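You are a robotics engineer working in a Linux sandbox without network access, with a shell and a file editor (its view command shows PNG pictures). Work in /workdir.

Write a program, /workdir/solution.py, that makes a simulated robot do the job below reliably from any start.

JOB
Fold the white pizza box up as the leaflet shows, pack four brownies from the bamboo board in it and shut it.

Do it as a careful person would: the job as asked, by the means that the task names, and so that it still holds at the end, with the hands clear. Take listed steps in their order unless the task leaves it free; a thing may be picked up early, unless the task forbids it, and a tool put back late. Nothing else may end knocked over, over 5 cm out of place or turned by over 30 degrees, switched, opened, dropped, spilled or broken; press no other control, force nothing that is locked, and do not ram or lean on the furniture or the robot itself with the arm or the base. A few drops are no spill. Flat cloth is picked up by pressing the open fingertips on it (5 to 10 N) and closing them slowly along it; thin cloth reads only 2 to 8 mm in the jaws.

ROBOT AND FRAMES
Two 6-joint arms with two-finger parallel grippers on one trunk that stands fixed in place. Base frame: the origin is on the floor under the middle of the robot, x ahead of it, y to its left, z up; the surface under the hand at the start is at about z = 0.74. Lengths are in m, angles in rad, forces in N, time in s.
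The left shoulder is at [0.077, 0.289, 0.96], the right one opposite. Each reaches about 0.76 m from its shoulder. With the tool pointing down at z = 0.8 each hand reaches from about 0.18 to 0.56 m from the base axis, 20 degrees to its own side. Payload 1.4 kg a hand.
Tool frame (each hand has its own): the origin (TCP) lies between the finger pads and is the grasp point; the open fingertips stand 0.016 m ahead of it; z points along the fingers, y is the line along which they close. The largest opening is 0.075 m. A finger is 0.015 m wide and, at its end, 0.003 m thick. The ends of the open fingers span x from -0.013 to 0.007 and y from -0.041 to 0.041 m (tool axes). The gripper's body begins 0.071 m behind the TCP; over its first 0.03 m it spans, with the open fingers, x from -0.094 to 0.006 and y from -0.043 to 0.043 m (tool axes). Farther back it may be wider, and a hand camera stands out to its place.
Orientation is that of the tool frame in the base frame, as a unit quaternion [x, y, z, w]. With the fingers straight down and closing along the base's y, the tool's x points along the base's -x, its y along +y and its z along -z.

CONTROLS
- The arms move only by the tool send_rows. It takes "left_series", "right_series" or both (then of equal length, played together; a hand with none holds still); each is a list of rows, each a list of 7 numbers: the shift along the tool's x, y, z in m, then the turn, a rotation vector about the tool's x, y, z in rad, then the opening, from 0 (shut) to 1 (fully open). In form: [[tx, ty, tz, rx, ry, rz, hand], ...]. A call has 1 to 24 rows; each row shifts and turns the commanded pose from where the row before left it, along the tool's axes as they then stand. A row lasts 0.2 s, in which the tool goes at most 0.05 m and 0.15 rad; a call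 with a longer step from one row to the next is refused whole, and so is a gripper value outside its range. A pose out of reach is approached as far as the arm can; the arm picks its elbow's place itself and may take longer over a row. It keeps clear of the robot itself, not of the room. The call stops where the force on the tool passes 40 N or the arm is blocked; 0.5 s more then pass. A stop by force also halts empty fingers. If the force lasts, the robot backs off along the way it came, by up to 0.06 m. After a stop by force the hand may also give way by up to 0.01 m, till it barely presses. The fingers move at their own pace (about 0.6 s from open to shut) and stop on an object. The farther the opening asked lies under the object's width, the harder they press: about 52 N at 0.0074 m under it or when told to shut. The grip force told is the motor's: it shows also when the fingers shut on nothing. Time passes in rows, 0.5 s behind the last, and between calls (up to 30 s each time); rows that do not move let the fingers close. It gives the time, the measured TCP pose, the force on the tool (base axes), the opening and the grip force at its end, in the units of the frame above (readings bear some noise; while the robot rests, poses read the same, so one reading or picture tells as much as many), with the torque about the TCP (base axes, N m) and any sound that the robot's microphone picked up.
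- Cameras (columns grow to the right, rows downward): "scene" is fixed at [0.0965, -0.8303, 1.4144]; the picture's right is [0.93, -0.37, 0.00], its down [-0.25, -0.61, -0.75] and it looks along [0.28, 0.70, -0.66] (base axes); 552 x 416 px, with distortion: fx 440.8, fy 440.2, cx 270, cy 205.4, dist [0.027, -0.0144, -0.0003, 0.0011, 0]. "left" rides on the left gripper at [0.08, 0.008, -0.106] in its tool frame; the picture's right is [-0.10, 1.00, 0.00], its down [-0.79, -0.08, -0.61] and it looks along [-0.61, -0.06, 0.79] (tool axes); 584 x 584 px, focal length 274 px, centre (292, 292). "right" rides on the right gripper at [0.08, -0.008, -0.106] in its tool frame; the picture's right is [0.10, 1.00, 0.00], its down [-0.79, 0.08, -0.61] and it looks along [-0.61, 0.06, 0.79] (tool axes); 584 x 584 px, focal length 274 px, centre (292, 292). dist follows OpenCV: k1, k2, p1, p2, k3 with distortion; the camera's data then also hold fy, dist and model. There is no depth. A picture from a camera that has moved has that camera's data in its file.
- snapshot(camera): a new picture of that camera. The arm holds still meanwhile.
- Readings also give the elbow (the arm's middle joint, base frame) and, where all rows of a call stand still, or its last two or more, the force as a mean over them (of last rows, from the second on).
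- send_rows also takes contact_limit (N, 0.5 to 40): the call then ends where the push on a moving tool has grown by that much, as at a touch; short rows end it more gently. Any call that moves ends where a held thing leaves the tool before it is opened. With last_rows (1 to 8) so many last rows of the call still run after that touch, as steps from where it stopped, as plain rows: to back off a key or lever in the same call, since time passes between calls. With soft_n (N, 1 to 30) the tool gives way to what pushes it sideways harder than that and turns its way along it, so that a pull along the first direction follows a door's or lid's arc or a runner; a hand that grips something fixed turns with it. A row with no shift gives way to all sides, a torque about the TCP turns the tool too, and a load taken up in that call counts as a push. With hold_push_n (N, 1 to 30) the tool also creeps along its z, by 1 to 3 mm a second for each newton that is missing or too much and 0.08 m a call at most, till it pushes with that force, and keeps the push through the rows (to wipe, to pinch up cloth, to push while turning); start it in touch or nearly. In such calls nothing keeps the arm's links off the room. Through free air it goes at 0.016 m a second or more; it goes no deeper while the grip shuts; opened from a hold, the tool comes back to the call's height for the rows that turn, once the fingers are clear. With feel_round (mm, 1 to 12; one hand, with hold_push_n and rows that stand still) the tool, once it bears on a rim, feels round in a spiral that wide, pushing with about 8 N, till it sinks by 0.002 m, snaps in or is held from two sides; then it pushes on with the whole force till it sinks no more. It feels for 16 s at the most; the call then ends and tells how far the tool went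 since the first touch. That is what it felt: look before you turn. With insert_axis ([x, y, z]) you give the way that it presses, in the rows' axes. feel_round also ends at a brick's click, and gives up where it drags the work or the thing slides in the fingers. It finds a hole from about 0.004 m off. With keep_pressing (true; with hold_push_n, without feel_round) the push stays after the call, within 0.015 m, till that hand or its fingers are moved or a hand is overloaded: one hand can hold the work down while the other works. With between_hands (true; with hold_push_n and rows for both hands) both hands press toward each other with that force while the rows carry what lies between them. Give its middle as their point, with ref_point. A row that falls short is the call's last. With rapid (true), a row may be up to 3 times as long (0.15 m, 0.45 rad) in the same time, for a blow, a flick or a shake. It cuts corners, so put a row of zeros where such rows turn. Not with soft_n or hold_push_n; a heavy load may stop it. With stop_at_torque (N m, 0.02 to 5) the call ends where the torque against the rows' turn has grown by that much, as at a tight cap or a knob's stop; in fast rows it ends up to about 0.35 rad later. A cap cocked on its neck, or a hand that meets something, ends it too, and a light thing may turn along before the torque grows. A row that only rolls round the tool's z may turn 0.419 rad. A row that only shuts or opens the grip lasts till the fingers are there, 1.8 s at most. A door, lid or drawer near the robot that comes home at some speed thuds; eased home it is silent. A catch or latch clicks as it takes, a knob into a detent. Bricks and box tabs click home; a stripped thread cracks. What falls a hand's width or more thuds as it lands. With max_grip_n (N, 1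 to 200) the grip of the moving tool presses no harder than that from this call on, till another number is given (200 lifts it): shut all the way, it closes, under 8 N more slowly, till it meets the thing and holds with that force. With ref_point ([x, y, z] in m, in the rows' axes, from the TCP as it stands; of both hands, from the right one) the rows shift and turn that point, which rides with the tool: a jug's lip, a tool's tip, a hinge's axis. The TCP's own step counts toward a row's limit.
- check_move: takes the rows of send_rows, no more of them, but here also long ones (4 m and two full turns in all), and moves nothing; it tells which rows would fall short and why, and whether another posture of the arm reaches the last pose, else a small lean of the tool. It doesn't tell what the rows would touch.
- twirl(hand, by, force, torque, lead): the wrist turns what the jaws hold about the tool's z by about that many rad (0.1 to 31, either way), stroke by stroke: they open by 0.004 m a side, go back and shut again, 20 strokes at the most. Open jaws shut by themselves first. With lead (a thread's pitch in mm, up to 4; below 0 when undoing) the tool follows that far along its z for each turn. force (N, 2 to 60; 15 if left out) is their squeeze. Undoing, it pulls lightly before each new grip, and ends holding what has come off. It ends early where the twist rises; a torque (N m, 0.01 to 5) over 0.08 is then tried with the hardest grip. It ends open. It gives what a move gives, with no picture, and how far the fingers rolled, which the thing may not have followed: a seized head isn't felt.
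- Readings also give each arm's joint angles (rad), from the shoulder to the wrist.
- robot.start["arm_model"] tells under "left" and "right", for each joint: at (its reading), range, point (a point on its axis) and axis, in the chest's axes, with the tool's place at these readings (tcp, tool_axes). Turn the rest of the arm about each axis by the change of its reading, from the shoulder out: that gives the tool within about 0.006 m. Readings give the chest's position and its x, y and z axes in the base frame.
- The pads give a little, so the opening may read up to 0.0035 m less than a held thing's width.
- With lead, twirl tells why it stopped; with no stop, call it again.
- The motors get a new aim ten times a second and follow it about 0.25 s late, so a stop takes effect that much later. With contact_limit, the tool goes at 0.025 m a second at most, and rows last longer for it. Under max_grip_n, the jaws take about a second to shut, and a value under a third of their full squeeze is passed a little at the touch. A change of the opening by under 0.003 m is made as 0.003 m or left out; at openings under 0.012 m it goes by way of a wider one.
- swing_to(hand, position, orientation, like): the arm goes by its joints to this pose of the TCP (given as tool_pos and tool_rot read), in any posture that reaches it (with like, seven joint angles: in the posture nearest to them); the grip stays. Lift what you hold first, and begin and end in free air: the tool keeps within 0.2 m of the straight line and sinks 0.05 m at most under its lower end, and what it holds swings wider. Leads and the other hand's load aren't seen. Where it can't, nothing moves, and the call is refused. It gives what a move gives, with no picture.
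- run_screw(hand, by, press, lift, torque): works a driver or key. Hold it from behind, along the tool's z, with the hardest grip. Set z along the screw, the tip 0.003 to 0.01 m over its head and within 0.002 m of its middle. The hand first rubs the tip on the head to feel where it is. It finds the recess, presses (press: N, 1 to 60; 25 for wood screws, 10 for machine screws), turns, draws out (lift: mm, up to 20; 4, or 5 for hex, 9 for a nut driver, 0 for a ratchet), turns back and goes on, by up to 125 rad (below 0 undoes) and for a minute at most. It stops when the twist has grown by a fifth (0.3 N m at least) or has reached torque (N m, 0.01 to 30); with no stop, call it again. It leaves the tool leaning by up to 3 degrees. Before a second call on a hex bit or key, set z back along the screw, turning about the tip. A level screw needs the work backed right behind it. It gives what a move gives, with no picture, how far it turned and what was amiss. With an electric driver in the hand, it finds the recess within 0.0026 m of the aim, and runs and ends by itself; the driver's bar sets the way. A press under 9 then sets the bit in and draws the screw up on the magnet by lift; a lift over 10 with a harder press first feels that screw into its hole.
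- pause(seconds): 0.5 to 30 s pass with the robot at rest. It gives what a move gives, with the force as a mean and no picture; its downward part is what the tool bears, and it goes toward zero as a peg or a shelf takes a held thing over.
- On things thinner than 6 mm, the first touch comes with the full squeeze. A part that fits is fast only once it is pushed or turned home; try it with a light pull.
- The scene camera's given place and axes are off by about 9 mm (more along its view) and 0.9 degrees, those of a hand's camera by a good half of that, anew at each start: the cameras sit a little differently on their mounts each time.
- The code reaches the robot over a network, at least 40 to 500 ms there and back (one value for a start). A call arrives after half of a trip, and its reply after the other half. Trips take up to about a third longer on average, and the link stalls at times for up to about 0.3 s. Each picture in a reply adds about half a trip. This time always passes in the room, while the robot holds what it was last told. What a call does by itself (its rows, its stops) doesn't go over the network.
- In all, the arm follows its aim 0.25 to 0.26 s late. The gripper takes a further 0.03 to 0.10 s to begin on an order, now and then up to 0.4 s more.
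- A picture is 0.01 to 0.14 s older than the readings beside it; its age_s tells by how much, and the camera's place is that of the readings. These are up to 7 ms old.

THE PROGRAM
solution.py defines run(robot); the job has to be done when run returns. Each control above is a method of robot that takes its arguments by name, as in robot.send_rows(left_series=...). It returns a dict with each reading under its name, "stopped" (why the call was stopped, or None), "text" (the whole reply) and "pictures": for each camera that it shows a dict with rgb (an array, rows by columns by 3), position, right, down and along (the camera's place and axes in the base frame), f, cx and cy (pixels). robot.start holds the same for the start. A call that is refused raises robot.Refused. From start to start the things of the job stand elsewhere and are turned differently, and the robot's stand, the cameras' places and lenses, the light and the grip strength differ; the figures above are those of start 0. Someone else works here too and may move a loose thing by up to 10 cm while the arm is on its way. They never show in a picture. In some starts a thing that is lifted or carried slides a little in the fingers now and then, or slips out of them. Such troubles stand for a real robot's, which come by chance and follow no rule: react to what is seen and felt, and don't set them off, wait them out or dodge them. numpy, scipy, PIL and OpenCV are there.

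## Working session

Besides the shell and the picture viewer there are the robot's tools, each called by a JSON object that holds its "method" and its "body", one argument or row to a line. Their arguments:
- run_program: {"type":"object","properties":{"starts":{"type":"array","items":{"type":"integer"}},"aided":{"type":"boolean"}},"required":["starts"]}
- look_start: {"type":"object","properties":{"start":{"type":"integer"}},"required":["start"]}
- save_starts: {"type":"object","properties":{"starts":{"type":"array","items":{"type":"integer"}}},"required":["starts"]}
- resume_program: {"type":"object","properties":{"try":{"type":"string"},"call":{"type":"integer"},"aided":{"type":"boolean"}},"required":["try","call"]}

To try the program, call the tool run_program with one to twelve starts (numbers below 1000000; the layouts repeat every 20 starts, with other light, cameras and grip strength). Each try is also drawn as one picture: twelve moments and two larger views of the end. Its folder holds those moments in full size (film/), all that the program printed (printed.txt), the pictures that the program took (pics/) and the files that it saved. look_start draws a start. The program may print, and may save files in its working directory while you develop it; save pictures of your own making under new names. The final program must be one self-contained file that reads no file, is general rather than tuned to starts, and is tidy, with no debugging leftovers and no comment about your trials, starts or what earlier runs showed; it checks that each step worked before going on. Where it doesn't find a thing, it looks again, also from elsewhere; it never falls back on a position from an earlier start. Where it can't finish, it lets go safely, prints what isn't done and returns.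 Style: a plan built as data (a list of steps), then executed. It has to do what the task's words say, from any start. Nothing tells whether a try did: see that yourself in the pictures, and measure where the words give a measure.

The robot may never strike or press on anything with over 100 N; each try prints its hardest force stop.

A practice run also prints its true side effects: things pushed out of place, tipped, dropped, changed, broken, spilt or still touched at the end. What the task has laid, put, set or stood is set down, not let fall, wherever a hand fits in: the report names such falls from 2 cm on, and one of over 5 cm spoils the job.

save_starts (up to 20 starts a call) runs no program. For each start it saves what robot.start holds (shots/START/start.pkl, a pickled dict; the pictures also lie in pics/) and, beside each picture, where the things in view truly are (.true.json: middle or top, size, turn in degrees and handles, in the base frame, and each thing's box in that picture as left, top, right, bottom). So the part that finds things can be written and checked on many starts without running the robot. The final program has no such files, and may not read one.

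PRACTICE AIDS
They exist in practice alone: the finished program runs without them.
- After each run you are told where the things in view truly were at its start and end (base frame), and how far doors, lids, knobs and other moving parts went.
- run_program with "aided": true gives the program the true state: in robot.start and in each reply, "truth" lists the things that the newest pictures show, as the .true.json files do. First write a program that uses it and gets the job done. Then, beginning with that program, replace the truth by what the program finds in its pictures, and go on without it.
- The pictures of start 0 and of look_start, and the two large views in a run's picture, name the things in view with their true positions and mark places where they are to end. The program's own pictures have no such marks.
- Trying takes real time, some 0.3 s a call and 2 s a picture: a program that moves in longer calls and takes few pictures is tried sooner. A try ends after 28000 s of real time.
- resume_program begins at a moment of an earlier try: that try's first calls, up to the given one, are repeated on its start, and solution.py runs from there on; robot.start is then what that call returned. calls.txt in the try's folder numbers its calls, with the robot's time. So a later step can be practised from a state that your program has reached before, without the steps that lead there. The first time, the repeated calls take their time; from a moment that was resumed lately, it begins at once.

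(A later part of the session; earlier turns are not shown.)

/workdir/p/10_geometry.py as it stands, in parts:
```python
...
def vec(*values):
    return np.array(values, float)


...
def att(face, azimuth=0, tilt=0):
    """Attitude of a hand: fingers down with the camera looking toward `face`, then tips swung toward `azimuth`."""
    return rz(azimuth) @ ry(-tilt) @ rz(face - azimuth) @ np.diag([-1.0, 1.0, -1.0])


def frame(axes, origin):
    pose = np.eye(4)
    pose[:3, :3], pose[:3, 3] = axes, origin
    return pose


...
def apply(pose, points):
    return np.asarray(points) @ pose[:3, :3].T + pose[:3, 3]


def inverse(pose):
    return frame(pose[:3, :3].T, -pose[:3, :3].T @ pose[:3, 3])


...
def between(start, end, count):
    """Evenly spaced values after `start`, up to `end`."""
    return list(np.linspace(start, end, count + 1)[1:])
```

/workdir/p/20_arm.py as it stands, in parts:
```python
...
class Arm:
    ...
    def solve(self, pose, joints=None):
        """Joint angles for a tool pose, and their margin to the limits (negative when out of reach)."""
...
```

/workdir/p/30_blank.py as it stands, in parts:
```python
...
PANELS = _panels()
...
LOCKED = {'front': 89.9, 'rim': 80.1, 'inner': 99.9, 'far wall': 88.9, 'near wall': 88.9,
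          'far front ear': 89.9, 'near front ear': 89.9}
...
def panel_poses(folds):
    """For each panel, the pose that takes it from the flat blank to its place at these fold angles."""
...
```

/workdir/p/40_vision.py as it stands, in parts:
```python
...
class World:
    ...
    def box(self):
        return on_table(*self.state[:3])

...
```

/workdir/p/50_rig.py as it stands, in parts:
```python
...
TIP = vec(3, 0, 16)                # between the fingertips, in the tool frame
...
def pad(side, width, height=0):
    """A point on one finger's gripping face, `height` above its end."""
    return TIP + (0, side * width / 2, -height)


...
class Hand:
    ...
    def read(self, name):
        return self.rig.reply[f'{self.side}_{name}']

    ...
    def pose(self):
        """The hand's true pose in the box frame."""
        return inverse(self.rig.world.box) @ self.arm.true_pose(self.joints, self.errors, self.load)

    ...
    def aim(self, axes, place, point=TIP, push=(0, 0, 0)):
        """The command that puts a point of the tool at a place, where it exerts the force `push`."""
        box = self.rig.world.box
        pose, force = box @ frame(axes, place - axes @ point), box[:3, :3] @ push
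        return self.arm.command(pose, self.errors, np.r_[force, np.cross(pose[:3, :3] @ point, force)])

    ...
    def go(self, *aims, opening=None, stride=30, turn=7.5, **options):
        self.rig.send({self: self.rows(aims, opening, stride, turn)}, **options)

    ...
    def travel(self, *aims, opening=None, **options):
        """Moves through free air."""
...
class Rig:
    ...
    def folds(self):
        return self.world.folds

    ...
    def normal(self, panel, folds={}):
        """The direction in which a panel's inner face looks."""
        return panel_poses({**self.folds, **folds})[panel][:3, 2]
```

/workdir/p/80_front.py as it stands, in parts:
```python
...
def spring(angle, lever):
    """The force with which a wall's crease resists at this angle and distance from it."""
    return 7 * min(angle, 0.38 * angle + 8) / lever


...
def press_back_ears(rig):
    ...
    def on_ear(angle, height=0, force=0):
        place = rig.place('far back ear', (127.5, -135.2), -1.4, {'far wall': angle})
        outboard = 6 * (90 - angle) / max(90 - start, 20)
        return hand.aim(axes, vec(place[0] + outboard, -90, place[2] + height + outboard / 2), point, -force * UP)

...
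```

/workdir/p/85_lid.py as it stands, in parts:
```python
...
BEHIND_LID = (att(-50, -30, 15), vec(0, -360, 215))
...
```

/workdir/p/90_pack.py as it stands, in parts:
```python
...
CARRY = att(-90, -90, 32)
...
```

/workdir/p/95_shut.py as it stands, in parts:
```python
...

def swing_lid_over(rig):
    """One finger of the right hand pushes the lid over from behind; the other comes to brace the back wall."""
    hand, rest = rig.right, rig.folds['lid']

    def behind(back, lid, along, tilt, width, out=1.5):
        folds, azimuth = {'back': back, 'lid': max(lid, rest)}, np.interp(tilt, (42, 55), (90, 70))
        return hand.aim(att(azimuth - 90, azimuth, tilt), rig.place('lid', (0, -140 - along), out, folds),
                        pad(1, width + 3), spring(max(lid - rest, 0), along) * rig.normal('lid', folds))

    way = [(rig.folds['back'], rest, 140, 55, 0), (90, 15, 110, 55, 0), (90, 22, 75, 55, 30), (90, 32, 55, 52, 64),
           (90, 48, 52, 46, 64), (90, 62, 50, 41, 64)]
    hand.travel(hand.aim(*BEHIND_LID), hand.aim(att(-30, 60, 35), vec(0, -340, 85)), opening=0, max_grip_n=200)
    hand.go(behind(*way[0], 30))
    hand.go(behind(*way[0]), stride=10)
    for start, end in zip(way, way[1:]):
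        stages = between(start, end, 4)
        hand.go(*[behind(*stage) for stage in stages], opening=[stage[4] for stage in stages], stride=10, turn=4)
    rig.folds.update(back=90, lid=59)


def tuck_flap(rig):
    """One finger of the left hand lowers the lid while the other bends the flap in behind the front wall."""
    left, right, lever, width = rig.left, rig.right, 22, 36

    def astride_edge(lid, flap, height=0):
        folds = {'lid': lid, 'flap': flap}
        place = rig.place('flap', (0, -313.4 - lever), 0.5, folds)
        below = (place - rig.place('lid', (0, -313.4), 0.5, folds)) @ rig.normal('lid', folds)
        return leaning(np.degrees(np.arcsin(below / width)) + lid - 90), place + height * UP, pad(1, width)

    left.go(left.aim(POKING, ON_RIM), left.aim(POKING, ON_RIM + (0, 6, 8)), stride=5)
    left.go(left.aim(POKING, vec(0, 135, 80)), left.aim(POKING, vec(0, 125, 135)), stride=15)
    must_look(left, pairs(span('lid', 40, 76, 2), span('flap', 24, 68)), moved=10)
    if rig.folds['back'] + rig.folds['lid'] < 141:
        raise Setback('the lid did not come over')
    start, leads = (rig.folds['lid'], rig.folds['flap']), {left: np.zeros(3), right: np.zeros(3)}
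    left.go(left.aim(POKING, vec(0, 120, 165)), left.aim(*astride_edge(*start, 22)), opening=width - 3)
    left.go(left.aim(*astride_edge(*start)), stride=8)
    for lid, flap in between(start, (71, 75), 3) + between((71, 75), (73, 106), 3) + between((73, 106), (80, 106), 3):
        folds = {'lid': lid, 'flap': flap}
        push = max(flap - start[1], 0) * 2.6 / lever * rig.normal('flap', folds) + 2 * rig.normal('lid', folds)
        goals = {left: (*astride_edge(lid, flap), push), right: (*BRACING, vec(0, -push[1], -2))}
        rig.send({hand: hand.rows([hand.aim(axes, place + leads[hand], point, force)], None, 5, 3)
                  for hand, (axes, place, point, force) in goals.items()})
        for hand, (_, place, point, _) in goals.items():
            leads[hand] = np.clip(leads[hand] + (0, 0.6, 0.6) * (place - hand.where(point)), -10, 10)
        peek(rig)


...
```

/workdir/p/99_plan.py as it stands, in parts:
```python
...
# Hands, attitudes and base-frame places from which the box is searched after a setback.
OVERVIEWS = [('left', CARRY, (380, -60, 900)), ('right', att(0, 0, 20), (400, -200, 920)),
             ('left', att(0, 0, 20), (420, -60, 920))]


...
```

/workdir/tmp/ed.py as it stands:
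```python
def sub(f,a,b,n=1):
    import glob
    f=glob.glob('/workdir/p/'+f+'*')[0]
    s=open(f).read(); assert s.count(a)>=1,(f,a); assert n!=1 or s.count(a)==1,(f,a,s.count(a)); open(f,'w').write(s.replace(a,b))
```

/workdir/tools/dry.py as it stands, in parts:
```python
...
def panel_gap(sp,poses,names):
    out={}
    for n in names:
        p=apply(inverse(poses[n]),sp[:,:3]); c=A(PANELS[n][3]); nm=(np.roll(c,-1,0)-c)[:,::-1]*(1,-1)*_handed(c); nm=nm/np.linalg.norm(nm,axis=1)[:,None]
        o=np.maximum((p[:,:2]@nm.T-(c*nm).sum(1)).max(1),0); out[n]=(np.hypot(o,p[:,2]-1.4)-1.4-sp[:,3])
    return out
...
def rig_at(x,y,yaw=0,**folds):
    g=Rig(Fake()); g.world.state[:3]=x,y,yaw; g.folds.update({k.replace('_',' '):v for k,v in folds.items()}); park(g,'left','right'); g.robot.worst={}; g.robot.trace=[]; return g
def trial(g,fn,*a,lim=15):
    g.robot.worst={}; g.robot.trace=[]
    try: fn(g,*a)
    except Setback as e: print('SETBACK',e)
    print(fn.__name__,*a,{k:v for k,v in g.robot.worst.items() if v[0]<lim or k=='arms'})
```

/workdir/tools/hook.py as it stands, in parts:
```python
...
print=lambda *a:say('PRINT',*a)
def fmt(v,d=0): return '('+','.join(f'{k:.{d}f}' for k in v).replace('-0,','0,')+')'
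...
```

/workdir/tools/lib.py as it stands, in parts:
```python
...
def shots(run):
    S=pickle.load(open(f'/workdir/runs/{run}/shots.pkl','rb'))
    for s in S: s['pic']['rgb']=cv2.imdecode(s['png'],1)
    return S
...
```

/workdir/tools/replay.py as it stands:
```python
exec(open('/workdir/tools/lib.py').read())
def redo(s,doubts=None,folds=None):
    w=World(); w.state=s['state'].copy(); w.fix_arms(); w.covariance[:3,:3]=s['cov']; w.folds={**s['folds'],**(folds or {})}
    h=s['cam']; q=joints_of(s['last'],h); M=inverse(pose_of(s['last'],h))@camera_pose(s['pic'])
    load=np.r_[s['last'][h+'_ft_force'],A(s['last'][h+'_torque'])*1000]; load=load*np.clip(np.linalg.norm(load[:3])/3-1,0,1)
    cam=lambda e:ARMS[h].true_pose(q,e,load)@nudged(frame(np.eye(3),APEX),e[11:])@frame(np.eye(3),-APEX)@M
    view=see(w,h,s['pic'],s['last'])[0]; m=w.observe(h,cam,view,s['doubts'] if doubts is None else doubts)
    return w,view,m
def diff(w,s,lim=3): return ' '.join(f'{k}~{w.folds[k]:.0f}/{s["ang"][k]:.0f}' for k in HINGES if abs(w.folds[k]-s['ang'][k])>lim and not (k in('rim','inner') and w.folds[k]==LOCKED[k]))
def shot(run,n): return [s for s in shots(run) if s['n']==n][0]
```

```bash
cd /workdir; sed -i 's/outboard = 6 \* /outboard = 5 * /' p/80_front.py; cat > tmp/e4.py <<'E'
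exec(open('tools/replay.py').read())
for run in ['069_start21','069_start29','069_start37','069_start45','069_start52','069_start58']:
    S=[s for s in shots(run) if s['step'].startswith(('lock_front','raise_front')) and 'state' in s and s['folds']['front']<60 and s['n']<410][-4:]
    for s in S:
        out=[]
        tot=s['folds']['rim']+s['folds']['inner']
        for name,f in (('bel',{}),('true',{k:s['ang'][k] for k in('rim','inner')}),('mid',dict(rim=9,inner=tot-9))):
            w,v,m=redo(s,None,f)
            out.append(f"{name} {m.found:.0f}/{m.sought:.0f} {fmt(w.state[:3]-s['state'][:3])} r{w.folds['rim']:.0f} F{w.folds['far wall']:.0f}" if m else 'FAIL')
        print(run[9:],s['n'],s['cam'][0],f"r{s['ang']['rim']:.0f} F{s['ang']['far wall']:.0f} |",' | '.join(out))
E
python3 tmp/e4.py
```

```text
21 377 l r11 F50 | bel 154/172 (1,-2,0) r21 F50 | true 164/175 (1,-2,0) r12 F50 | mid 138/172 (1,-1,0) r7 F49
21 386 l r11 F49 | bel 143/144 (-1,1,-0) r19 F50 | true 144/145 (-1,1,-0) r13 F50 | mid 143/145 (-1,1,-0) r8 F50
21 393 r r11 F49 | bel 157/160 (2,-2,-0) r17 F49 | true 157/160 (2,-2,-0) r10 F50 | mid 157/160 (2,-2,-0) r7 F50
21 400 l r11 F92 | bel 136/161 (2,0,0) r16 F92 | true 135/161 (2,1,0) r12 F92 | mid 136/161 (2,0,0) r9 F92
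29 385 l r23 F50 | bel 202/214 (-0,-1,0) r28 F50 | true 201/214 (-0,-1,0) r24 F50 | mid 201/213 (-0,-1,0) r7 F50
29 391 l r17 F50 | bel 165/178 (1,-2,0) r23 F50 | true 169/178 (1,-0,0) r19 F50 | mid 149/171 (1,-1,0) r9 F50
29 400 l r17 F50 | bel 138/144 (-3,0,-0) r20 F50 | true 138/144 (-3,0,-0) r18 F50 | mid 137/143 (-3,0,-0) r9 F50
29 407 r r17 F50 | bel 139/144 (3,0,0) r18 F51 | true 139/144 (2,0,0) r18 F51 | mid 139/144 (3,0,0) r7 F51
37 358 l r4 F53 | bel 165/176 (0,-1,0) r17 F54 | true 173/184 (-0,-2,0) r4 F53 | mid 167/178 (-0,-1,0) r-2 F52
37 367 l r4 F53 | bel 147/151 (-1,-1,-0) r15 F53 | true 147/151 (-1,-1,-0) r4 F54 | mid 146/150 (-1,-1,-0) r8 F53
37 374 r r4 F53 | bel 149/156 (-2,0,-0) r15 F53 | true 149/156 (-2,0,-0) r5 F53 | mid 149/156 (-2,0,-0) r8 F53
37 381 l r4 F92 | bel 138/156 (1,0,0) r13 F88 | true 139/157 (1,0,0) r4 F88 | mid 139/157 (1,0,0) r7 F88
45 371 l r7 F49 | bel 167/186 (0,-2,0) r18 F49 | true 177/188 (0,-0,0) r7 F49 | mid 172/187 (0,-2,0) r0 F49
45 380 l r7 F49 | bel 146/156 (-2,6,0) r17 F49 | true 143/159 (-2,5,-0) r7 F49 | mid 147/156 (-2,6,0) r8 F49
45 387 r r7 F49 | bel 138/142 (3,-2,-1) r14 F49 | true 138/142 (3,-2,-1) r7 F49 | mid 138/142 (3,-2,-1) r6 F49
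45 394 l r7 F92 | bel 136/164 (2,-1,0) r13 F92 | true 135/164 (2,-1,0) r7 F92 | mid 135/164 (2,-1,0) r8 F92
52 376 l r10 F48 | bel 132/203 (5,-4,0) r24 F45 | true 151/199 (5,-3,0) r12 F45 | mid 130/197 (5,-4,0) r7 F45
52 385 l r10 F48 | bel 139/151 (-5,1,-0) r19 F49 | true 146/152 (-6,1,-0) r11 F49 | mid 140/151 (-6,1,-0) r7 F49
52 392 r r10 F48 | bel 195/202 (3,-2,0) r14 F48 | true 193/199 (3,-2,0) r9 F48 | mid 196/202 (3,-2,0) r4 F48
52 399 l r10 F92 | bel 127/147 (2,1,0) r13 F93 | true 127/147 (2,1,0) r10 F93 | mid 127/147 (2,1,0) r9 F93
58 345 l r0 F48 | bel 163/176 (1,-1,0) r20 F49 | true 164/175 (1,-0,0) r0 F50 | mid 160/175 (1,-1,0) r1 F49
58 354 l r0 F48 | bel 91/150 (-3,6,0) r19 F53 | true 96/150 (-3,6,0) r0 F53 | mid 95/150 (-3,6,0) r8 F53
58 361 r r0 F48 | bel 140/150 (1,-2,-0) r18 F48 | true 139/147 (1,-2,-0) r0 F49 | mid 139/147 (1,-2,-0) r6 F49
58 368 l r0 F54 | bel 126/172 (1,-4,-1) r16 F89 | true 126/173 (1,-4,-0) r0 F88 | mid 126/172 (1,-4,-1) r8 F89
```

```bash
cd /workdir; cat > tmp/e5.py <<'E'
exec(open('tools/lib.py').read())
for side,ang,pl in [('left',(-90,-90,32),(380,-60,900)),('right',(0,0,20),(400,-200,920)),('left',(0,0,20),(420,-60,920)),('right',(0,0,30),(390,-170,890)),('right',(0,0,40),(380,-170,890)),('right',(-90,60,30),(400,-240,890)),('right',(90,90,30),(380,-260,900)),('left',(0,0,30),(400,-100,890)),('left',(-60,-60,30),(360,-60,900)),('left',(0,-30,30),(380,-100,900))]:
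    q,m=ARMS[side].solve(frame(att(*ang),pl)); pose=frame(att(*ang),pl)
    cam=apply(pose,(80,0,-106)); d=pose[:3,:3]@vec(-.61,0,.79)
    print(side,ang,pl,f'{np.degrees(m):.0f}',fmt(np.degrees(q)),'cam',fmt(cam),'looks at',fmt(cam+d*(760-cam[2])/d[2]))
E
python3 tmp/e5.py
```

```text
left (-90, -90, 32) (380, -60, 900) 46 (44,34,80,42,68,-41) cam (380,64,947) looks at (380,-442,760)
right (0, 0, 20) (400, -200, 920) 44 (17,11,106,44,96,16) cam (289,-200,992) looks at (656,-200,760)
left (0, 0, 20) (420, -60, 920) 15 (46,54,40,73,104,44) cam (309,-60,992) looks at (676,-60,760)
right (0, 0, 30) (390, -170, 890) 54 (25,6,121,25,102,22) cam (268,-170,942) looks at (710,-170,760)
right (0, 0, 40) (380, -170, 890) 41 (28,-2,134,12,107,22) cam (251,-170,920) looks at (982,-170,760)
right (-90, 60, 30) (400, -240, 890) 35 (-10,12,123,34,62,83) cam (369,-214,1016) looks at (432,-270,760)
right (90, 90, 30) (380, -260, 900) 27 (-1,13,108,59,60,-91) cam (380,-382,952) looks at (380,85,760)
left (0, 0, 30) (400, -100, 890) 32 (54,50,55,56,114,50) cam (278,-100,942) looks at (720,-100,760)
left (-60, -60, 30) (360, -60, 900) 56 (49,28,90,32,85,-9) cam (299,46,952) looks at (532,-359,760)
left (0, -30, 30) (380, -100, 900) 51 (51,36,78,37,100,48) cam (262,-78,957) looks at (680,-154,760)
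```

```bash
cd /workdir; grep -h -B1 -A2 -i "reach" runs/069_start*/log.txt | cut -c1-210 | head -30; python3 - <<'E'
exec(open('/workdir/tools/lib.py').read())
print(np.degrees(ARMS['right'].limits).T); print(np.degrees(ARMS['left'].limits).T)
E
```

```text
410 grip:let_go R(91,-40,89) e(-2,0,-2) r(0,0,0) F(-2,0,0) w12 g0 | Ff=59 Nf=61 fr=98
   ! right hand out of reach, approached as far as the arm can: row 5 (row 5: joint 4 at its end (1 is at the shoulder); short by 0.009 m and 0.0 rad)
411 let_go R(118,-43,150) e(26,-4,59) r(0,-6,0) F(-5,1,-2) w12 g0 | 
416 look L 129/203 s0 d(-5,-15,0) sd(1.4,1.0,0.3) F~39/14 N~58/14 Ff~92/59 Nf~90/57 Nb~103/98 rim~42/3 in~84/76 | Nf=57
[[-148.  -88.    2.  -88.    2. -118.]
 [ 173.  118.  175.   88.  178.  118.]]
[[-148.  -88.    2.  -88.    2. -118.]
 [ 173.  118.  175.   88.  178.  118.]]
```

```bash
cd /workdir; grep -n -E "PRINT|!|look|take_st|let_go" runs/069_start58/log.txt | sed -n '/Could not/,$p' | cut -c1-170 | head -40
```

```text
238:PRINT Could not lock_front: the tabs did not click home.
239:404 grip:let_go L(-27,46,40) e(1,-2,2) r(0,0,-0) F(0,1,1) w12 g0 | F=11 N=11 Ff=91 Nf=91 Fb=89 fr=136 in=76 box=(391,-179)0
240:405 let_go L(-48,53,123) e(-20,5,85) r(0,0,-0) F(0,0,-2) w12 g0 | F=14 N=14 Ff=66 Nf=65 fr=106 rim=3 box=(391,-181)0
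241:410 grip:let_go R(91,-40,89) e(-2,0,-2) r(0,0,0) F(-2,0,0) w12 g0 | Ff=59 Nf=61 fr=98
242:   ! right hand out of reach, approached as far as the arm can: row 5 (row 5: joint 4 at its end (1 is at the shoulder); short by 0.009 m and 0.0 rad)
243:411 let_go R(118,-43,150) e(26,-4,59) r(0,-6,0) F(-5,1,-2) w12 g0 | 
244:416 look L 129/203 s0 d(-5,-15,0) sd(1.4,1.0,0.3) F~39/14 N~58/14 Ff~92/59 Nf~90/57 Nb~103/98 rim~42/3 in~84/76 | Nf=57
245:420 look L FAILED d(0,0,0) sd(8.1,8.1,2.0) F~39/14 N~58/14 Ff~92/59 Nf~90/57 Nb~103/98 rim~42/3 in~84/76 | 
246:PRINT Could not lock_front: the box was not where it was looked for.
247:423 grip:let_go L(-107,27,90) e(1,0,-0) r(0,0,-0) F(0,-1,0) w62 g0 | 
248:424 let_go L(-108,44,176) e(-1,17,85) r(0,0,0) F(-1,0,-1) w62 g0 | 
249:430 look L FAILED d(0,0,0) sd(21.6,21.6,5.4) F~39/14 N~58/14 Ff~92/59 Nf~90/57 Nb~103/98 rim~42/3 in~84/76 | 
250:433 look R 155/185 s0 d(4,-2,0) sd(1.0,1.6,0.2) F~72/14 N~50/14 Ff~91/59 Nf~97/57 Nb~103/98 fr~94/98 rim~28/3 in~55/76 | 
251:437 look L FAILED d(0,0,0) sd(8.1,8.2,2.0) F~72/14 N~50/14 Ff~91/59 Nf~97/57 Nb~103/98 fr~94/98 rim~28/3 in~55/76 | 
252:PRINT Could not lock_front: the box was not where it was looked for.
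253:440 grip:let_go L(-106,26,90) e(0,0,-1) r(0,0,0) F(0,-1,-1) w62 g0 | 
254:441 let_go L(-108,42,177) e(-1,16,86) r(0,0,0) F(-1,0,-1) w62 g0 | 
255:447 look L 124/182 s2 d(-1,2,-1) sd(1.4,1.0,0.3) F~50/14 N~49/14 Ff~91/59 Nf~96/57 Nb~104/98 fr~95/98 rim~42/3 in~85/76 | 
256:451 look L 135/215 s1 d(-2,1,1) sd(1.2,0.9,0.2) F~48/14 N~31/14 Ff~91/59 Nf~96/57 Nb~104/98 fr~95/98 rim~42/3 in~85/76 | 
262:458 look R 94/149 s1 d(19,-5,-5) sd(1.4,5.2,0.2) F~37/14 N~89/1 Nf~96/72 Nb~104/98 rim~39/3 in~83/80 | 
268:465 look L FAILED d(0,0,0) sd(3.3,6.0,0.8) F~90/14 N~90/7 Nf~96/71 Nb~104/98 fr~88/91 rim~39/3 in~83/80 | Nf=71
269:PRINT Could not lock_front: the box was not where it was looked for.
270:468 grip:let_go L(-27,61,130) e(1,-1,-0) r(0,0,-0) F(0,0,0) w74 g0 | Nf=70
271:469 let_go L(-49,63,216) e(-21,0,86) r(0,0,-0) F(-3,3,-2) w74 g0 | 
272:474 grip:let_go R(-6,-82,13) e(0,0,-1) r(0,0,0) F(0,-1,-0) w72 g0 | N=8
273:475 let_go R(-5,-108,96) e(1,-25,82) r(0,0,0) F(0,1,-1) w72 g0 | 
```

```bash
cd /workdir; grep -h -i "reach" runs/069_start*/calls.txt runs/069_start*/printed.txt | cut -c1-260 | head -12; sed -n '431,434p' runs/069_start58/calls.txt | cut -c1-200; grep -n -E "PRINT|!" runs/069_start37/log.txt runs/069_start52/log.txt runs/069_start21/log.txt | cut -c1-200
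```

```text
431 899.7 s send_rows
432 901.6 s send_rows
433 901.8 s snapshot
434 924.7 s send_rows
runs/069_start37/log.txt:235:   ! heard: click, click
runs/069_start37/log.txt:363:   ! stopped in row 1 (left hand): the held thing left the tool; the commanded pose is now the measured one
runs/069_start37/log.txt:374:   ! stopped in row 1 (left hand): the held thing left the tool; the commanded pose is now the measured one
runs/069_start37/log.txt:385:   ! stopped in row 1 (left hand): the held thing left the tool; the commanded pose is now the measured one
runs/069_start37/log.txt:397:   ! stopped in row 1 (left hand): the held thing left the tool; the commanded pose is now the measured one
runs/069_start37/log.txt:399:PRINT Could not pack: stopped in row 1 (left hand): the held thing left the tool; the commanded pose is now the measured one.
runs/069_start37/log.txt:400:   ! stopped in row 2 (left hand): the force on the tool changed by as much as was asked; the commanded pose now lies on the row's line, as far along as the tool got
runs/069_start37/log.txt:408:   ! stopped in row 1 (left hand): the held thing left the tool; the commanded pose is now the measured one
runs/069_start37/log.txt:410:PRINT Could not pack: stopped in row 1 (left hand): the held thing left the tool; the commanded pose is now the measured one.
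runs/069_start37/log.txt:411:   ! stopped in row 2 (left hand): the force on the tool changed by as much as was asked; the commanded pose now lies on the row's line, as far along as the tool got
runs/069_start37/log.txt:418:   ! stopped in row 1 (left hand): the held thing left the tool; the commanded pose is now the measured one
runs/069_start37/log.txt:441:PRINT Could not shut: the lid did not come over.
runs/069_start37/log.txt:513:PRINT Could not shut: the lid has not stayed shut.
runs/069_start37/log.txt:531:PRINT Could not shut: the lid did not come over.
runs/069_start37/log.txt:543:   ! stopped in row 21 (right hand): the force on the tool passed its limit at 47 N (the readings are from after the stop); the commanded pose is now the measured one
runs/069_start37/log.txt:545:PRINT Could not shut: stopped in row 21 (right hand): the force on the tool passed its limit at 47 N (the readings are from after the stop); the commanded pose is now the 
runs/069_start52/log.txt:64:   ! stopped in row 8 (right hand): the force on the tool passed its limit at 40 N (the readings are from after the stop); the commanded pose is now the measured one
runs/069_start52/log.txt:66:PRINT Could not raise_wall: stopped in row 8 (right hand): the force on the tool passed its limit at 40 N (the readings are from after the stop); the commanded pose is now 
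runs/069_start52/log.txt:247:   ! heard: click, click
runs/069_start52/log.txt:389:   ! stopped in row 1 (left hand): the held thing left the tool; the commanded pose is now the measured one
runs/069_start52/log.txt:391:PRINT Could not pack: stopped in row 1 (left hand): the held thing left the tool; the commanded pose is now the measured one.
runs/069_start52/log.txt:392:   ! stopped in row 2 (left hand): the force on the tool changed by as much as was asked; the commanded pose now lies on the row's line, as far along as the tool got
runs/069_start52/log.txt:400:   ! stopped in row 2 (left hand): the held thing left the tool; the commanded pose is now the measured one
runs/069_start52/log.txt:402:PRINT Could not pack: stopped in row 2 (left hand): the held thing left the tool; the commanded pose is now the measured one.
runs/069_start52/log.txt:408:   ! stopped in row 1 (left hand): the held thing left the tool; the commanded pose is now the measured one
runs/069_start52/log.txt:409:   ! stopped in row 1 (left hand): the held thing left the tool; the commanded pose is now the measured one
runs/069_start52/log.txt:421:   ! stopped in row 1 (left hand): the held thing left the tool; the commanded pose is now the measured one
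runs/069_start52/log.txt:423:PRINT Could not pack: stopped in row 1 (left hand): the held thing left the tool; the commanded pose is now the measured one.
runs/069_start52/log.txt:424:   ! stopped in row 2 (left hand): the force on the tool changed by as much as was asked; the commanded pose now lies on the row's line, as far along as the tool got
runs/069_start52/log.txt:452:   ! stopped in row 1 (left hand): the held thing left the tool; the commanded pose is now the measured one
runs/069_start52/log.txt:454:PRINT Could not pack: stopped in row 1 (left hand): the held thing left the tool; the commanded pose is now the measured one.
runs/069_start52/log.txt:455:   ! stopped in row 2 (left hand): the force on the tool changed by as much as was asked; the commanded pose now lies on the row's line, as far along as the tool got
runs/069_start52/log.txt:462:   ! stopped in row 1 (left hand): the held thing left the tool; the commanded pose is now the measured one
runs/069_start52/log.txt:531:PRINT Could not shut: the lid has not stayed shut.
runs/069_start52/log.txt:549:PRINT Could not shut: the lid did not come over.
runs/069_start52/log.txt:569:PRINT Could not shut: the box was not where it was looked for.
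runs/069_start52/log.txt:596:PRINT Could not shut: the lid did not come over.
runs/069_start21/log.txt:250:   ! heard: click, click
runs/069_start21/log.txt:393:PRINT Could not raise_lid: the lid did not come up.
runs/069_start21/log.txt:410:   ! stopped in row 1 (left hand): the held thing left the tool; the commanded pose is now the measured one
runs/069_start21/log.txt:421:   ! stopped in row 1 (left hand): the held thing left the tool; the commanded pose is now the measured one
runs/069_start21/log.txt:433:   ! stopped in row 1 (left hand): the held thing left the tool; the commanded pose is now the measured one
runs/069_start21/log.txt:435:PRINT Could not pack: stopped in row 1 (left hand): the held thing left the tool; the commanded pose is now the measured one.
runs/069_start21/log.txt:436:   ! stopped in row 2 (left hand): the force on the tool changed by as much as was asked; the commanded pose now lies on the row's line, as far along as the tool got
runs/069_start21/log.txt:510:PRINT Could not shut: the lid has not stayed shut.
runs/069_start21/log.txt:516:PRINT Could not shut: the box was not where it was looked for.
runs/069_start21/log.txt:522:PRINT Could not shut: the box was not where it was looked for.
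runs/069_start21/log.txt:528:PRINT Could not shut: the box was not where it was looked for.
```

```bash
cd /workdir; cat > tmp/e5.py <<'E'
exec(open('tools/lib.py').read())
for side,ang,pl in [('left',(-90,-90,32),(380,-50,905)),('left',(-70,-70,15),(340,-50,950)),('left',(-110,-110,15),(440,-40,950)),('left',(-60,-60,15),(330,-60,960)),('right',(0,0,0),(330,-200,990)),('right',(10,0,0),(320,-250,990)),('right',(45,45,15),(320,-300,980)),('right',(60,60,20),(330,-330,980))]:
    q,m=ARMS[side].solve(frame(att(*ang),pl)); pose=frame(att(*ang),pl)
    cam=apply(pose,(80,0,-106)); d=pose[:3,:3]@vec(-.61,0,.79)
    print(side,ang,pl,f'{np.degrees(m):.0f}',fmt(np.degrees(q)),'cam',fmt(cam),'looks at',fmt(cam+d*(760-cam[2])/d[2]))
E
python3 tmp/e5.py; sed -n '531,546p' runs/069_start37/log.txt | cut -c1-150; sed -n '56,66p' runs/069_start52/log.txt | cut -c1-150
```

```text
left (-90, -90, 32) (380, -50, 905) 45 (43,32,82,43,67,-42) cam (380,74,952) looks at (380,-446,760)
left (-70, -70, 15) (340, -50, 950) 21 (51,37,62,67,85,-18) cam (304,48,1032) looks at (426,-286,760)
left (-110, -110, 15) (440, -40, 950) -57 (42,61,20,93,76,-68) cam (476,58,1032) looks at (354,-276,760)
left (-60, -60, 15) (330, -60, 960) 19 (53,37,59,69,88,-7) cam (278,31,1042) looks at (462,-289,760)
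right (0, 0, 0) (330, -200, 990) 9 (18,13,88,79,90,18) cam (250,-200,1096) looks at (509,-200,760)
right (10, 0, 0) (320, -250, 990) 10 (11,8,94,78,90,1) cam (241,-264,1096) looks at (497,-219,760)
right (45, 45, 15) (320, -300, 980) 22 (-0,-6,109,66,79,-44) cam (246,-374,1062) looks at (526,-94,760)
right (60, 60, 20) (330, -330, 980) 19 (-9,-3,107,69,71,-68) cam (274,-427,1052) looks at (505,-27,760)
PRINT Could not shut: the lid did not come over.
872 grip:let_go L(-1,125,137) e(0,0,-1) r(0,0,0) F(0,0,-1) w12 g0 | Fb=119 Nb=121 bk=68 lid=59
873 let_go L(-2,163,209) e(-1,38,71) r(0,0,0) F(0,0,-1) w12 g0 | 
878 grip:let_go R(-6,-66,71) e(0,0,-1) r(0,0,0) F(0,-1,-0) w74 g0 | Fb=100 Nb=100 lid=58 Fw=84 box=(376,-123)3
879 let_go R(-7,-103,147) e(-2,-37,74) r(0,0,0) F(0,1,-1) w74 g0 | Fb=91 Nb=90 bk=53 lid=56
883 look L 123/150 s3 d(-7,33,0) sd(1.2,1.0,0.3) rim~80/74 in~100/105 lid~61/56 Fw~80/84 flap~36/10 | 
886 look L 125/158 s0 d(0,1,-0) sd(1.2,1.1,0.3) rim~80/74 in~100/105 lid~70/56 Fw~80/84 flap~58/10 | 
888 look L 101/142 s0 d(3,2,-0) sd(1.1,1.1,0.3) rim~80/74 in~100/105 lid~72/56 Fw~81/84 flap~58/10 | 
889 hold_rim L(0,88,56) e(0,1,2) r(0,0,0) F(-1,1,1) w0 g43 | 
890 hold_rim L(5,125,3) e(5,38,-50) r(14,-3,3) F(0,0,0) w0 g44 | 
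892 swing_lid R(0,-182,150) e(0,-2,-0) r(0,0,0) F(2,-2,-1) w0 g38 | 
893 swing_lid R(0,-153,152) e(0,-1,-1) r(0,0,-0) F(2,-1,-0) w0 g39 | 
   ! stopped in row 21 (right hand): the force on the tool passed its limit at 47 N (the readings are from after the stop); the commanded pose is now 
894 swing_lid R(47,4,136) e(47,-8,49) r(5,-14,-2) F(1,-3,5) w0 g0 | Nb=104 bk=65 lid=60 Fw=83 box=(405,-70)21
PRINT Could not shut: stopped in row 21 (right hand): the force on the tool passed its limit at 47 N (the readings are from after the stop); the comma
897 grip:let_go L(0,153,4) e(-2,11,-2) r(2,1,1) F(1,1,0) w11 g0 | Fb=109 Nb=109 bk=67 box=(404,-66)22t1
115 grip:roll_edge R(75,-12,1) e(4,-2,-1) r(-1,-1,-0) F(2,0,23) w56 g12 | box=(404,-203)1
116 roll_edge R(87,-6,3) e(6,6,1) r(2,-2,1) F(4,-1,23) w44 g16 | F=41 N=52 box=(399,-204)1
117 roll_edge R(89,-7,12) e(-2,0,-1) r(0,0,0) F(1,0,-1) w56 g0 | F=19 box=(396,-203)2
118 raise_fla R(69,-10,53) e(-3,0,0) r(0,0,0) F(-4,-2,0) w66 g0 | 
120 look R 211/214 s1 d(-4,-1,0) sd(1.0,1.2,0.2)  | 
121 raise_fla R(71,-10,18) e(-1,0,2) r(0,0,0) F(-1,-1,1) w66 g0 | 
122 look R 114/115 s1 d(0,0,0) sd(0.9,1.2,0.2)  | 
126 grip:roll_edge R(69,-10,2) e(-3,0,-1) r(0,0,0) F(1,1,25) w58 g12 | F=20
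   ! stopped in row 8 (right hand): the force on the tool passed its limit at 40 N (the readings are from after the stop); the commanded pose is now t
127 roll_edge R(74,-7,-0) e(1,2,-3) r(1,-1,1) F(2,1,2) w39 g4 | F=64 box=(390,-204)3
PRINT Could not raise_wall: stopped in row 8 (right hand): the force on the tool passed its limit at 40 N (the readings are from after the stop); the 
```

```bash
cd /workdir; python3 - <<'E'
exec(open('/workdir/tmp/ed.py').read())
sub('99','''OVERVIEWS = [('left', CARRY, (380, -60, 900)), ('right', att(0, 0, 20), (400, -200, 920)),
             ('left', att(0, 0, 20), (420, -60, 920))]
''','''OVERVIEWS = [('left', CARRY, (380, -50, 905)), ('right', att(45, 45, 15), (320, -300, 980)),
             ('left', att(-70, -70, 15), (340, -50, 950))]
''')
s=open('/workdir/p/95_shut.py').read()
a=s.index('def swing_lid_over'); b=s.index('def tuck_flap')
s=s[:a]+'''def swing_lid_over(rig):
    """The right hand's upper finger pushes the lid over from behind, and its lower one braces the back wall."""
    hand, rest = rig.right, dict(rig.folds)

    def behind(panel, back, lid, along, tilt, width, out=1.5):
        folds, azimuth = {'back': back, 'lid': max(lid, rest['lid'])}, np.interp(tilt, (42, 55), (90, 70))
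        place = rig.place(panel, (0, PANELS[panel][1][1] - along), out, folds)
        push = spring(max(folds[panel] - rest[panel], 0), along) * (1 if panel == 'lid' else (tilt - 35) / 20)
        return hand.aim(att(azimuth - 90, azimuth, tilt), place, pad(1 if panel == 'lid' else -1, width + 3),
                        push * rig.normal(panel, folds))

    if rest['back'] < 40:
        panel, way = 'lid', [(rest['back'], 0, 140, 55, 0), (90, 15, 110, 55, 0), (90, 22, 75, 55, 30),
                             (90, 32, 55, 52, 64), (90, 48, 52, 46, 64), (90, 62, 50, 41, 64)]
    else:                   # the wings of a lid that has been bent before would land on the back ears
        panel, way = 'back', [(rest['back'], 0, 42, 55, 0), (90, 0, 44, 55, 0), (90, 0, 45, 55, 30),
                              (90, 0, 40, 52, 64), (90, 0, 31, 41, 64)]
    hand.travel(hand.aim(*BEHIND_LID), hand.aim(att(-30, 60, 35), vec(0, -340, 85)), opening=0, max_grip_n=200)
    hand.go(behind(panel, *way[0], 30))
    hand.go(behind(panel, *way[0]), stride=10)
    for start, end in zip(way, way[1:]):
        stages = between(start, end, 4)
        hand.go(*[behind(panel, *stage) for stage in stages], opening=[stage[4] for stage in stages], stride=10, turn=4)
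        peek(rig)
    rig.folds.update(back=90, lid=59)


'''+s[b:]
open('/workdir/p/95_shut.py','w').write(s)
E
cat > tmp/t10.py <<'E'
exec(open('tools/dry.py').read())
peek=lambda *a:None
for back,lid in ((28,0),(46,25),(53,54)):
    g=rig_at(380,-140,0,far_wing=86,near_wing=86,flap=54,far_back_ear=90,near_back_ear=90,back=back,lid=lid); g.folds.update(LOCKED); f=dict(g.folds)
    trial(g,hold_rim,lim=25); trial(g,swing_lid_over,lim=25)
    poses={k:g.world.box@v for k,v in panel_poses(f).items()}
    for who,P,w,sp in g.robot.trace:
        pg=panel_gap(sp['right'],poses,['lid','back']); m=min(v.min() for v in pg.values())
        if m<12: print('  ',who,fmt(apply(inverse(g.world.box)@P['right'],TIP)),{k:(round(v.min()),int(v.argmin())) for k,v in pg.items()})
        if m<-3: break
E
python3 tmp/t10.py
```

```text
hold_rim {'arms': (293, 'hold_rim:18', (5, 37))}
swing_lid_over {'joint r': (16, 'swing_lid_over:41', '(-13,5,101,72,90,-16)'), 'arms': (128, 'swing_lid_over:46', (13, 26))}
   swing_lid_over:42 (-0,-273,61) {'lid': (7, 31), 'back': (142, 26)}
   swing_lid_over:43 (-0,-269,69) {'lid': (-1, 30), 'back': (140, 26)}
   swing_lid_over:43 (-0,-265,78) {'lid': (-10, 30), 'back': (139, 26)}
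hold_rim {'arms': (293, 'hold_rim:18', (5, 37))}
swing_lid_over {'joint r': (16, 'swing_lid_over:41', '(-13,5,101,72,90,-16)'), 'table r': (15, 'swing_lid_over:42', ''), 'arms': (124, 'swing_lid_over:46', (13, 26))}
   swing_lid_over:43 (0,-129,24) {'lid': (5, 26), 'back': (5, 26)}
   swing_lid_over:43 (0,-122,31) {'lid': (-5, 26), 'back': (-5, 26)}
hold_rim {'arms': (293, 'hold_rim:18', (5, 37))}
swing_lid_over {'joint r': (16, 'swing_lid_over:41', '(-13,5,101,72,90,-16)'), 'table r': (21, 'swing_lid_over:42', ''), 'arms': (124, 'swing_lid_over:46', (13, 26))}
   swing_lid_over:43 (0,-126,29) {'lid': (5, 26), 'back': (5, 26)}
   swing_lid_over:43 (0,-118,34) {'lid': (-4, 26), 'back': (-4, 26)}
```

```bash
cd /workdir; sed -i 's/behind(panel, \*way\[0\], 30)/behind(panel, *way[0], 25)/' p/95_shut.py; head -3 runs/067_start4/log.txt | cut -c1-150; grep -n "==" runs/067_start4/log.txt; head -2 runs/068_start4/log.txt | cut -c1-150; ./b "(hold_rim,),(swing_lid_over,),(let_go,),(take_stock,),(shut,)" 067_4:shut
```

```text
== pack 2 @1 t1136
3 look L 120/135 s0 d(-2,2,0) sd(1.3,1.4,0.2)  | F=89 N=89 Ff=90 Nf=90 Fb=89 Nb=91 fr=90 rim=76 in=103 bk=28 Fw=85 Nw=84 flap=54 box=(370,-146)0
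10 pick_up L(-32,230,18) e(0,-2,-23) r(0,0,-0) F(0,0,1) w62 g0 | 
1:== pack 2 @1 t1136
11:== pack 3 @21 t1158
21:== pack 4 @44 t1181
31:== shut @66 t1203
94:== end @118 t1266
== shut @1 t1205
3 look L 131/142 s0 d(4,-2,-0) sd(1.1,1.2,0.2) Fw~81/85 | F=89 N=88 Ff=90 Nf=90 Fb=89 Nb=91 fr=90 rim=76 in=103 bk=28 Fw=85 Nw=84 flap=54 box=(370,-14
resume 067_start4 717
```

{"method": "resume_program", "body": {
  "try": "067_start4",
  "call": 717,
  "aided": true
}}

```text
start 4: the program ran to its end; ended at 1516 s after 170 calls; force stops 0; side effects: none; picture: runs/070_start4/film.png
truly, at the start (base frame, m): white pizza box middle [0.401, -0.18, 0.741], turned -170.0 degrees; brownie middle [0.341, 0.088, 0.762], turned -93.0 degrees; white pizza box inside top [0.401, -0.182, 0.743], turned -170.0 degrees; brownie middle [0.427, 0.086, 0.762], turned -88.0 degrees; brownie middle [0.343, 0.173, 0.762], turned -86.0 degrees; brownie middle [0.428, 0.172, 0.762], turned -95.0 degrees; bamboo board middle [0.385, 0.13, 0.746], turned -90.0 degrees; white pizza box right side middle [0.292, -0.2, 0.741], turned to 0.0 degrees (shut 90.0, open 0.0); white pizza box front wall middle [0.38, -0.066, 0.741], turned to -0.0 degrees (shut 90.0, open 0.0); white pizza box right front ear middle [0.271, -0.085, 0.741], turned to -0.0 degrees (shut 90.0, open 0.0); white pizza box wall top middle [0.376, -0.039, 0.741], turned to -0.0 degrees (shut 90.0, open 0.0); white pizza box back wall middle [0.422, -0.294, 0.741], turned to -0.0 degrees (shut 90.0, open 0.0); white pizza box inner wall middle [0.371, -0.013, 0.741], turned to 0.0 degrees (shut 90.0, open 0.0); white pizza box right back ear middle [0.313, -0.313, 0.741], turned to 0.0 degrees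 (shut 90.0, open 0.0); white pizza box left side middle [0.51, -0.161, 0.741], turned to 0.0 degrees (shut 90.0, open 0.0); white pizza box left front ear middle [0.489, -0.045, 0.741], turned to -0.0 degrees (shut 90.0, open 0.0)
truly, at the end (base frame, m): bamboo board middle [0.385, 0.13, 0.746], turned -90.0 degrees; white pizza box right back ear middle [0.31, -0.22, 0.766], turned to 89.5 degrees (shut 90.0, open 0.0); white pizza box back wall middle [0.369, -0.225, 0.766], turned to 87.5 degrees (shut 90.0, open 0.0); white pizza box wall top middle [0.37, -0.044, 0.79], turned to 77.1 degrees (shut 90.0, open 0.0); white pizza box front wall middle [0.37, -0.04, 0.766], turned to 89.7 degrees (shut 90.0, open 0.0); white pizza box inner wall middle [0.37, -0.047, 0.767], turned to 102.8 degrees (shut 90.0, open 0.0); white pizza box lid middle [0.37, -0.139, 0.788], turned to 93.7 degrees (shut 90.0, open 0.0); white pizza box right lid wing middle [0.287, -0.136, 0.769], turned to 87.8 degrees (shut 90.0, open 0.0); white pizza box right side middle [0.283, -0.132, 0.766], turned to 89.4 degrees (shut 90.0, open 0.0); white pizza box left lid wing middle [0.452, -0.137, 0.769], turned to 87.8 degrees (shut 90.0, open 0.0); white pizza box left side middle [0.456, -0.132, 0.766], turned to 89.4 degrees (shut 90.0, open 0.0); pizza box leaflet middle [0.696, -0.199, 0.873], turned -92.0 degrees
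truly, parts that move: white pizza box right side turns from 90 (shut) to 0 (open) degrees: 0 at the start, 0 to 89.4 on the way, 89.4 at the end; white pizza box front wall turns from 90 (shut) to 0 (open) degrees: -0 at the start, -0 to 90.5 on the way, 89.7 at the end; white pizza box right front ear turns from 90 (shut) to 0 (open) degrees: -0 at the start, -0 to -0 on the way, -0 at the end; white pizza box wall top turns from 90 (shut) to 0 (open) degrees: -0 at the start, -0 to 77.5 on the way, 77.1 at the end; white pizza box back wall turns from 90 (shut) to 0 (open) degrees: -0 at the start, -0 to 90.5 on the way, 87.5 at the end; white pizza box inner wall turns from 90 (shut) to 0 (open) degrees: 0 at the start, 0 to 103 on the way, 102.8 at the end; white pizza box right back ear turns from 90 (shut) to 0 (open) degrees: 0 at the start, 0 to 91.3 on the way, 89.5 at the end; white pizza box left side turns from 90 (shut) to 0 (open) degrees: 0 at the start, 0 to 89.4 on the way, 89.4 at the end
```

```bash
cd /workdir; ./lg 070_start4 | grep -vE "^ *$" | cut -c1-120 | head -90
```

```text
== hold_rim @1 t1205
3 look L 131/143 s0 d(4,-1,0) Fw~82/85 | F=89 N=88 Ff=90 Nf=90 Fb=89 Nb=91 fr=90 rim=76 in=103 bk=28 Fw=85 Nw=84 flap=54
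4 hold_rim L(-3,79,63) e(-3,-2,-1) F(0,0,2) w0 g44
== swing_lid_over @8 t1217
10 swing_lid R(0,-273,65) e(0,-2,1) F(0,1,1) w0 g13 | N=89
11 swing_lid R(-1,-262,84) e(-1,-2,-1) F(-2,2,2) w0 g13 | bk=31
12 swing_lid R(0,-67,157) e(0,-1,0) F(2,-3,0) w0 g13 | bk=90 lid=14
14 swing_lid R(0,-67,121) e(0,-1,1) F(0,-1,1) w30 g0 | Fb=90 lid=21
16 swing_lid R(-1,-63,103) e(-1,2,5) r(1,0,0) F(-1,0,3) w64 g0 | lid=30
18 swing_lid R(-1,-54,90) e(-1,1,3) r(1,0,0) F(-1,-1,3) w64 g0 | lid=44
20 swing_lid R(-1,-48,77) e(-1,1,1) r(1,0,0) F(1,0,3) w64 g1 | lid=58 Fw=86 Nw=86
== let_go @21 t1235
24 grip:let_go L(-2,74,56) e(-1,-2,-2) F(1,0,0) w12 g0 | lid=59
25 let_go L(-4,112,128) e(-3,35,69) F(0,-1,-1) w12 g0
30 grip:let_go R(-1,-74,59) e(0,-1,0) F(1,0,0) w75 g0 | F=88 N=88 lid=52 box=(370,-144)0
31 let_go R(-2,-109,135) e(-1,-35,76) F(-1,0,0) w75 g0 | bk=66 lid=40 Fw=85 Nw=84
== take_stock @33 t1253
35 look L FAILED d(0,0,0) lid~59/32 Fw~82/85 | bk=48 lid=32
38 look R FAILED d(0,0,0) bk~90/52 lid~59/33 Fw~82/85 | bk=52 lid=33
41 look L 112/162 s0 d(-2,-3,0) F~70/88 N~85/88 fr~83/90 rim~51/76 lid~64/32 Fw~82/85 flap~51/54 | bk=46 lid=32
== shut @42 t1339
44 look L 86/140 s1 d(0,4,0) F~70/88 rim~51/76 lid~66/32 Fw~82/85 flap~51/54
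45 hold_rim L(-1,82,64) e(-1,1,0) F(-2,2,0) w0 g44
50 swing_lid R(1,-124,41) e(1,-1,1) F(0,-2,1) w0 g44 | F=89 bk=53 lid=31 box=(370,-143)0
51 swing_lid R(0,-99,46) e(0,1,3) r(1,0,0) F(0,-2,2) w0 g44 | bk=84
52 swing_lid R(0,-94,47) e(0,0,2) r(1,0,0) F(0,-1,0) w0 g43 | bk=90
54 swing_lid R(0,-94,46) e(0,1,0) F(0,-2,0) w30 g0 | bk=89 lid=37
56 swing_lid R(0,-94,42) e(0,1,1) F(-1,-1,0) w64 g0 | bk=90 lid=40
58 swing_lid R(3,-92,36) e(3,2,3) r(1,0,-1) F(2,-1,0) w64 g0 | lid=57 Fw=86 Nw=86
60 tuck_flap L(0,87,61) e(0,0,0) F(1,-1,-1) w0 g45
61 tuck_flap L(-1,125,134) e(-1,0,-1) F(0,-1,0) w0 g44 | F=88
62 look L 93/119 s0 d(-1,1,0) F~70/88 Nb~95/91 rim~51/76 Fw~81/86
63 tuck_flap L(-2,78,157) e(-2,1,0) F(-2,3,-1) w33 g0
64 tuck_flap L(-1,78,135) e(-1,1,1) F(2,-2,1) w33 g0 | lid=58 flap=55
65 tuck_flap L(-1,85,117) e(-1,4,-3) r(1,0,0) F(2,-3,1) w33 g0 | lid=64 Fw=87 Nw=87
65 tuck_flap R(2,-97,31) e(2,-4,-1) r(-1,-1,0) F(0,0,1) w64 g0
67 tuck_flap L(-3,88,102) e(-3,6,-4) r(1,1,0) F(1,-1,1) w33 g0 | lid=68 flap=59
67 tuck_flap R(0,-94,30) e(0,-2,-2) r(-1,0,0) F(2,0,-1) w64 g0
69 tuck_flap L(-4,88,88) e(-4,6,-4) r(1,0,0) F(1,0,1) w33 g1 | bk=89 lid=73 flap=66
69 tuck_flap R(1,-92,33) e(1,-1,-1) F(0,-1,0) w64 g0
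71 tuck_flap L(-4,83,84) e(-4,5,-4) r(2,0,0) F(2,2,1) w33 g1 | bk=88 lid=75 flap=78
71 tuck_flap R(1,-92,32) e(1,0,-1) F(0,-2,0) w64 g1
73 tuck_flap L(-4,77,84) e(-4,2,-1) r(1,1,0) F(2,2,1) w33 g1 | bk=86 lid=76 flap=93
73 tuck_flap R(1,-93,33) e(1,0,-1) F(-2,-3,0) w64 g2
 flap=94
75 tuck_flap L(-6,76,80) e(-6,3,-1) r(1,1,-1) F(-2,7,2) w33 g2 | flap=107
75 tuck_flap R(2,-95,32) e(2,-1,-1) r(-1,-1,0) F(1,-6,1) w64 g2
77 tuck_flap L(-4,73,73) e(-4,-2,0) F(2,3,1) w33 g2 | Nb=90 lid=79 flap=110
77 tuck_flap R(2,-95,32) e(2,-2,-1) r(-1,-1,0) F(1,-7,1) w64 g2
79 tuck_flap L(-4,74,67) e(-4,-4,1) r(-1,1,-1) F(0,3,2) w33 g1 | Fb=89 Nb=89 lid=81 box=(370,-142)0
79 tuck_flap R(2,-94,31) e(2,-2,-2) r(-1,-1,0) F(1,-7,0) w64 g2
81 tuck_flap L(-5,77,59) e(-5,-4,2) r(-1,1,-1) F(0,5,2) w33 g2 | lid=83
81 tuck_flap R(2,-91,32) e(2,0,-1) r(0,-1,0) F(1,-4,1) w64 g2
83 press_lid L(-2,46,66) e(-2,-1,-1) F(-2,2,2) w50 g0 | Fb=90 Nb=90 bk=87 lid=87 flap=91
83 press_lid R(1,-91,32) e(1,2,0) F(2,-2,0) w64 g0
85 press_lid L(-3,48,56) e(-3,1,-1) r(0,1,0) F(-2,3,1) w50 g0 | Fb=91 Nb=91 bk=88 lid=90 Fw=88 Nw=88 flap=90
87 press_lid L(-2,47,51) e(-2,-1,0) r(-1,0,0) F(2,-2,2) w50 g0 | N=89 bk=89 lid=92 flap=88
89 press_lid L(-3,47,50) e(-3,-1,-1) F(1,-1,2) w50 g0
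91 press_lid L(-3,47,50) e(-3,-1,-1) F(-1,1,0) w50 g0
93 press_lid L(-2,48,56) e(-2,0,-1) F(1,0,0) w50 g0
94 press_lid L(-1,48,112) e(-1,0,0) F(2,-2,0) w50 g0
95 press_lid R(-1,-100,37) e(-1,-6,5) r(1,0,0) F(-1,0,-1) w64 g0
96 press_lid R(0,-165,111) e(0,-72,79) r(1,0,0) F(-1,1,-1) w64 g0
99 look L 88/141 s1 d(0,2,1) F~73/89 Nb~95/91 rim~51/76 lid~78/92 Fw~80/88 Nw~84/88 flap~91/88 | F=89
PRINT Could not shut: the lid has not stayed shut.
102 grip:let_go L(-1,103,138) e(-1,0,-1) F(0,1,0) w75 g0
103 let_go L(-1,128,220) e(-1,25,81) F(0,0,-1) w75 g0
109 look L 90/146 s0 d(-1,-1,0) F~75/89 Nb~95/91 rim~50/76 lid~78/92 Fw~80/88 flap~91/88
112 look L 73/95 s0 d(2,0,0) F~77/89 Nb~95/91 rim~50/76 bk~92/89 lid~75/92 flap~91/88
113 hold_rim L(-1,81,63) e(-1,0,0) F(-2,1,0) w0 g45
118 swing_lid R(-1,-118,45) e(-1,-2,0) F(1,-1,-1) w0 g43 | Nb=90 rim=78 bk=88 lid=93 flap=85
119 swing_lid R(1,-96,42) e(1,-3,-1) r(0,-1,0) F(1,-3,0) w0 g42 | Nb=91 lid=92 flap=86
120 swing_lid R(1,-96,44) e(1,-2,-1) r(0,-1,0) F(0,-2,-1) w0 g42
122 swing_lid R(0,-95,45) e(0,-1,-1) F(0,-1,-2) w30 g0 | bk=89
124 swing_lid R(0,-95,41) e(0,-1,-1) F(-2,2,0) w64 g0 | Nb=90 bk=88
126 swing_lid R(0,-95,33) e(0,0,1) F(-2,-1,0) w64 g0 | lid=93
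128 tuck_flap L(-1,86,60) e(-1,-1,-2) F(0,-1,-1) w0 g44 | flap=85
129 tuck_flap L(-1,125,135) e(-1,0,0) F(-2,1,0) w0 g44
130 look L 84/110 s0 d(0,1,0) F~74/89 Nb~95/90 rim~50/78 lid~73/93 flap~40/85
131 tuck_flap L(-1,96,116) e(-1,0,1) F(-1,3,0) w33 g0
132 tuck_flap L(0,96,93) e(0,0,1) F(-1,0,1) w33 g0
133 tuck_flap L(-5,97,87) e(-5,3,-4) r(1,1,0) F(1,-3,-1) w33 g0
133 tuck_flap R(1,-96,30) e(1,-2,-2) r(-1,0,0) F(-1,1,1) w64 g0
135 tuck_flap L(-5,89,87) e(-5,0,-4) r(0,1,0) F(2,-2,0) w33 g0 | box=(370,-141)0
135 tuck_flap R(0,-94,31) e(0,-1,-3) r(-1,-1,0) F(2,-2,-1) w64 g0
137 tuck_flap L(-6,81,90) e(-6,-5,-2) r(-1,1,-1) F(1,-1,1) w33 g0 | box=(370,-138)0
137 tuck_flap R(1,-89,33) e(1,3,-1) r(1,0,0) F(0,-1,-1) w64 g0
139 tuck_flap L(-6,75,87) e(-6,-11,0) r(-2,1,-1) F(-2,1,1) w33 g0 | rim=77 box=(370,-134)0
139 tuck_flap R(0,-87,36) e(0,8,3) r(2,0,0) F(-2,0,1) w64 g0
141 tuck_flap L(-5,70,86) e(-5,-18,5) r(-4,1,-1) F(1,-2,0) w33 g0 | box=(370,-132)0
```

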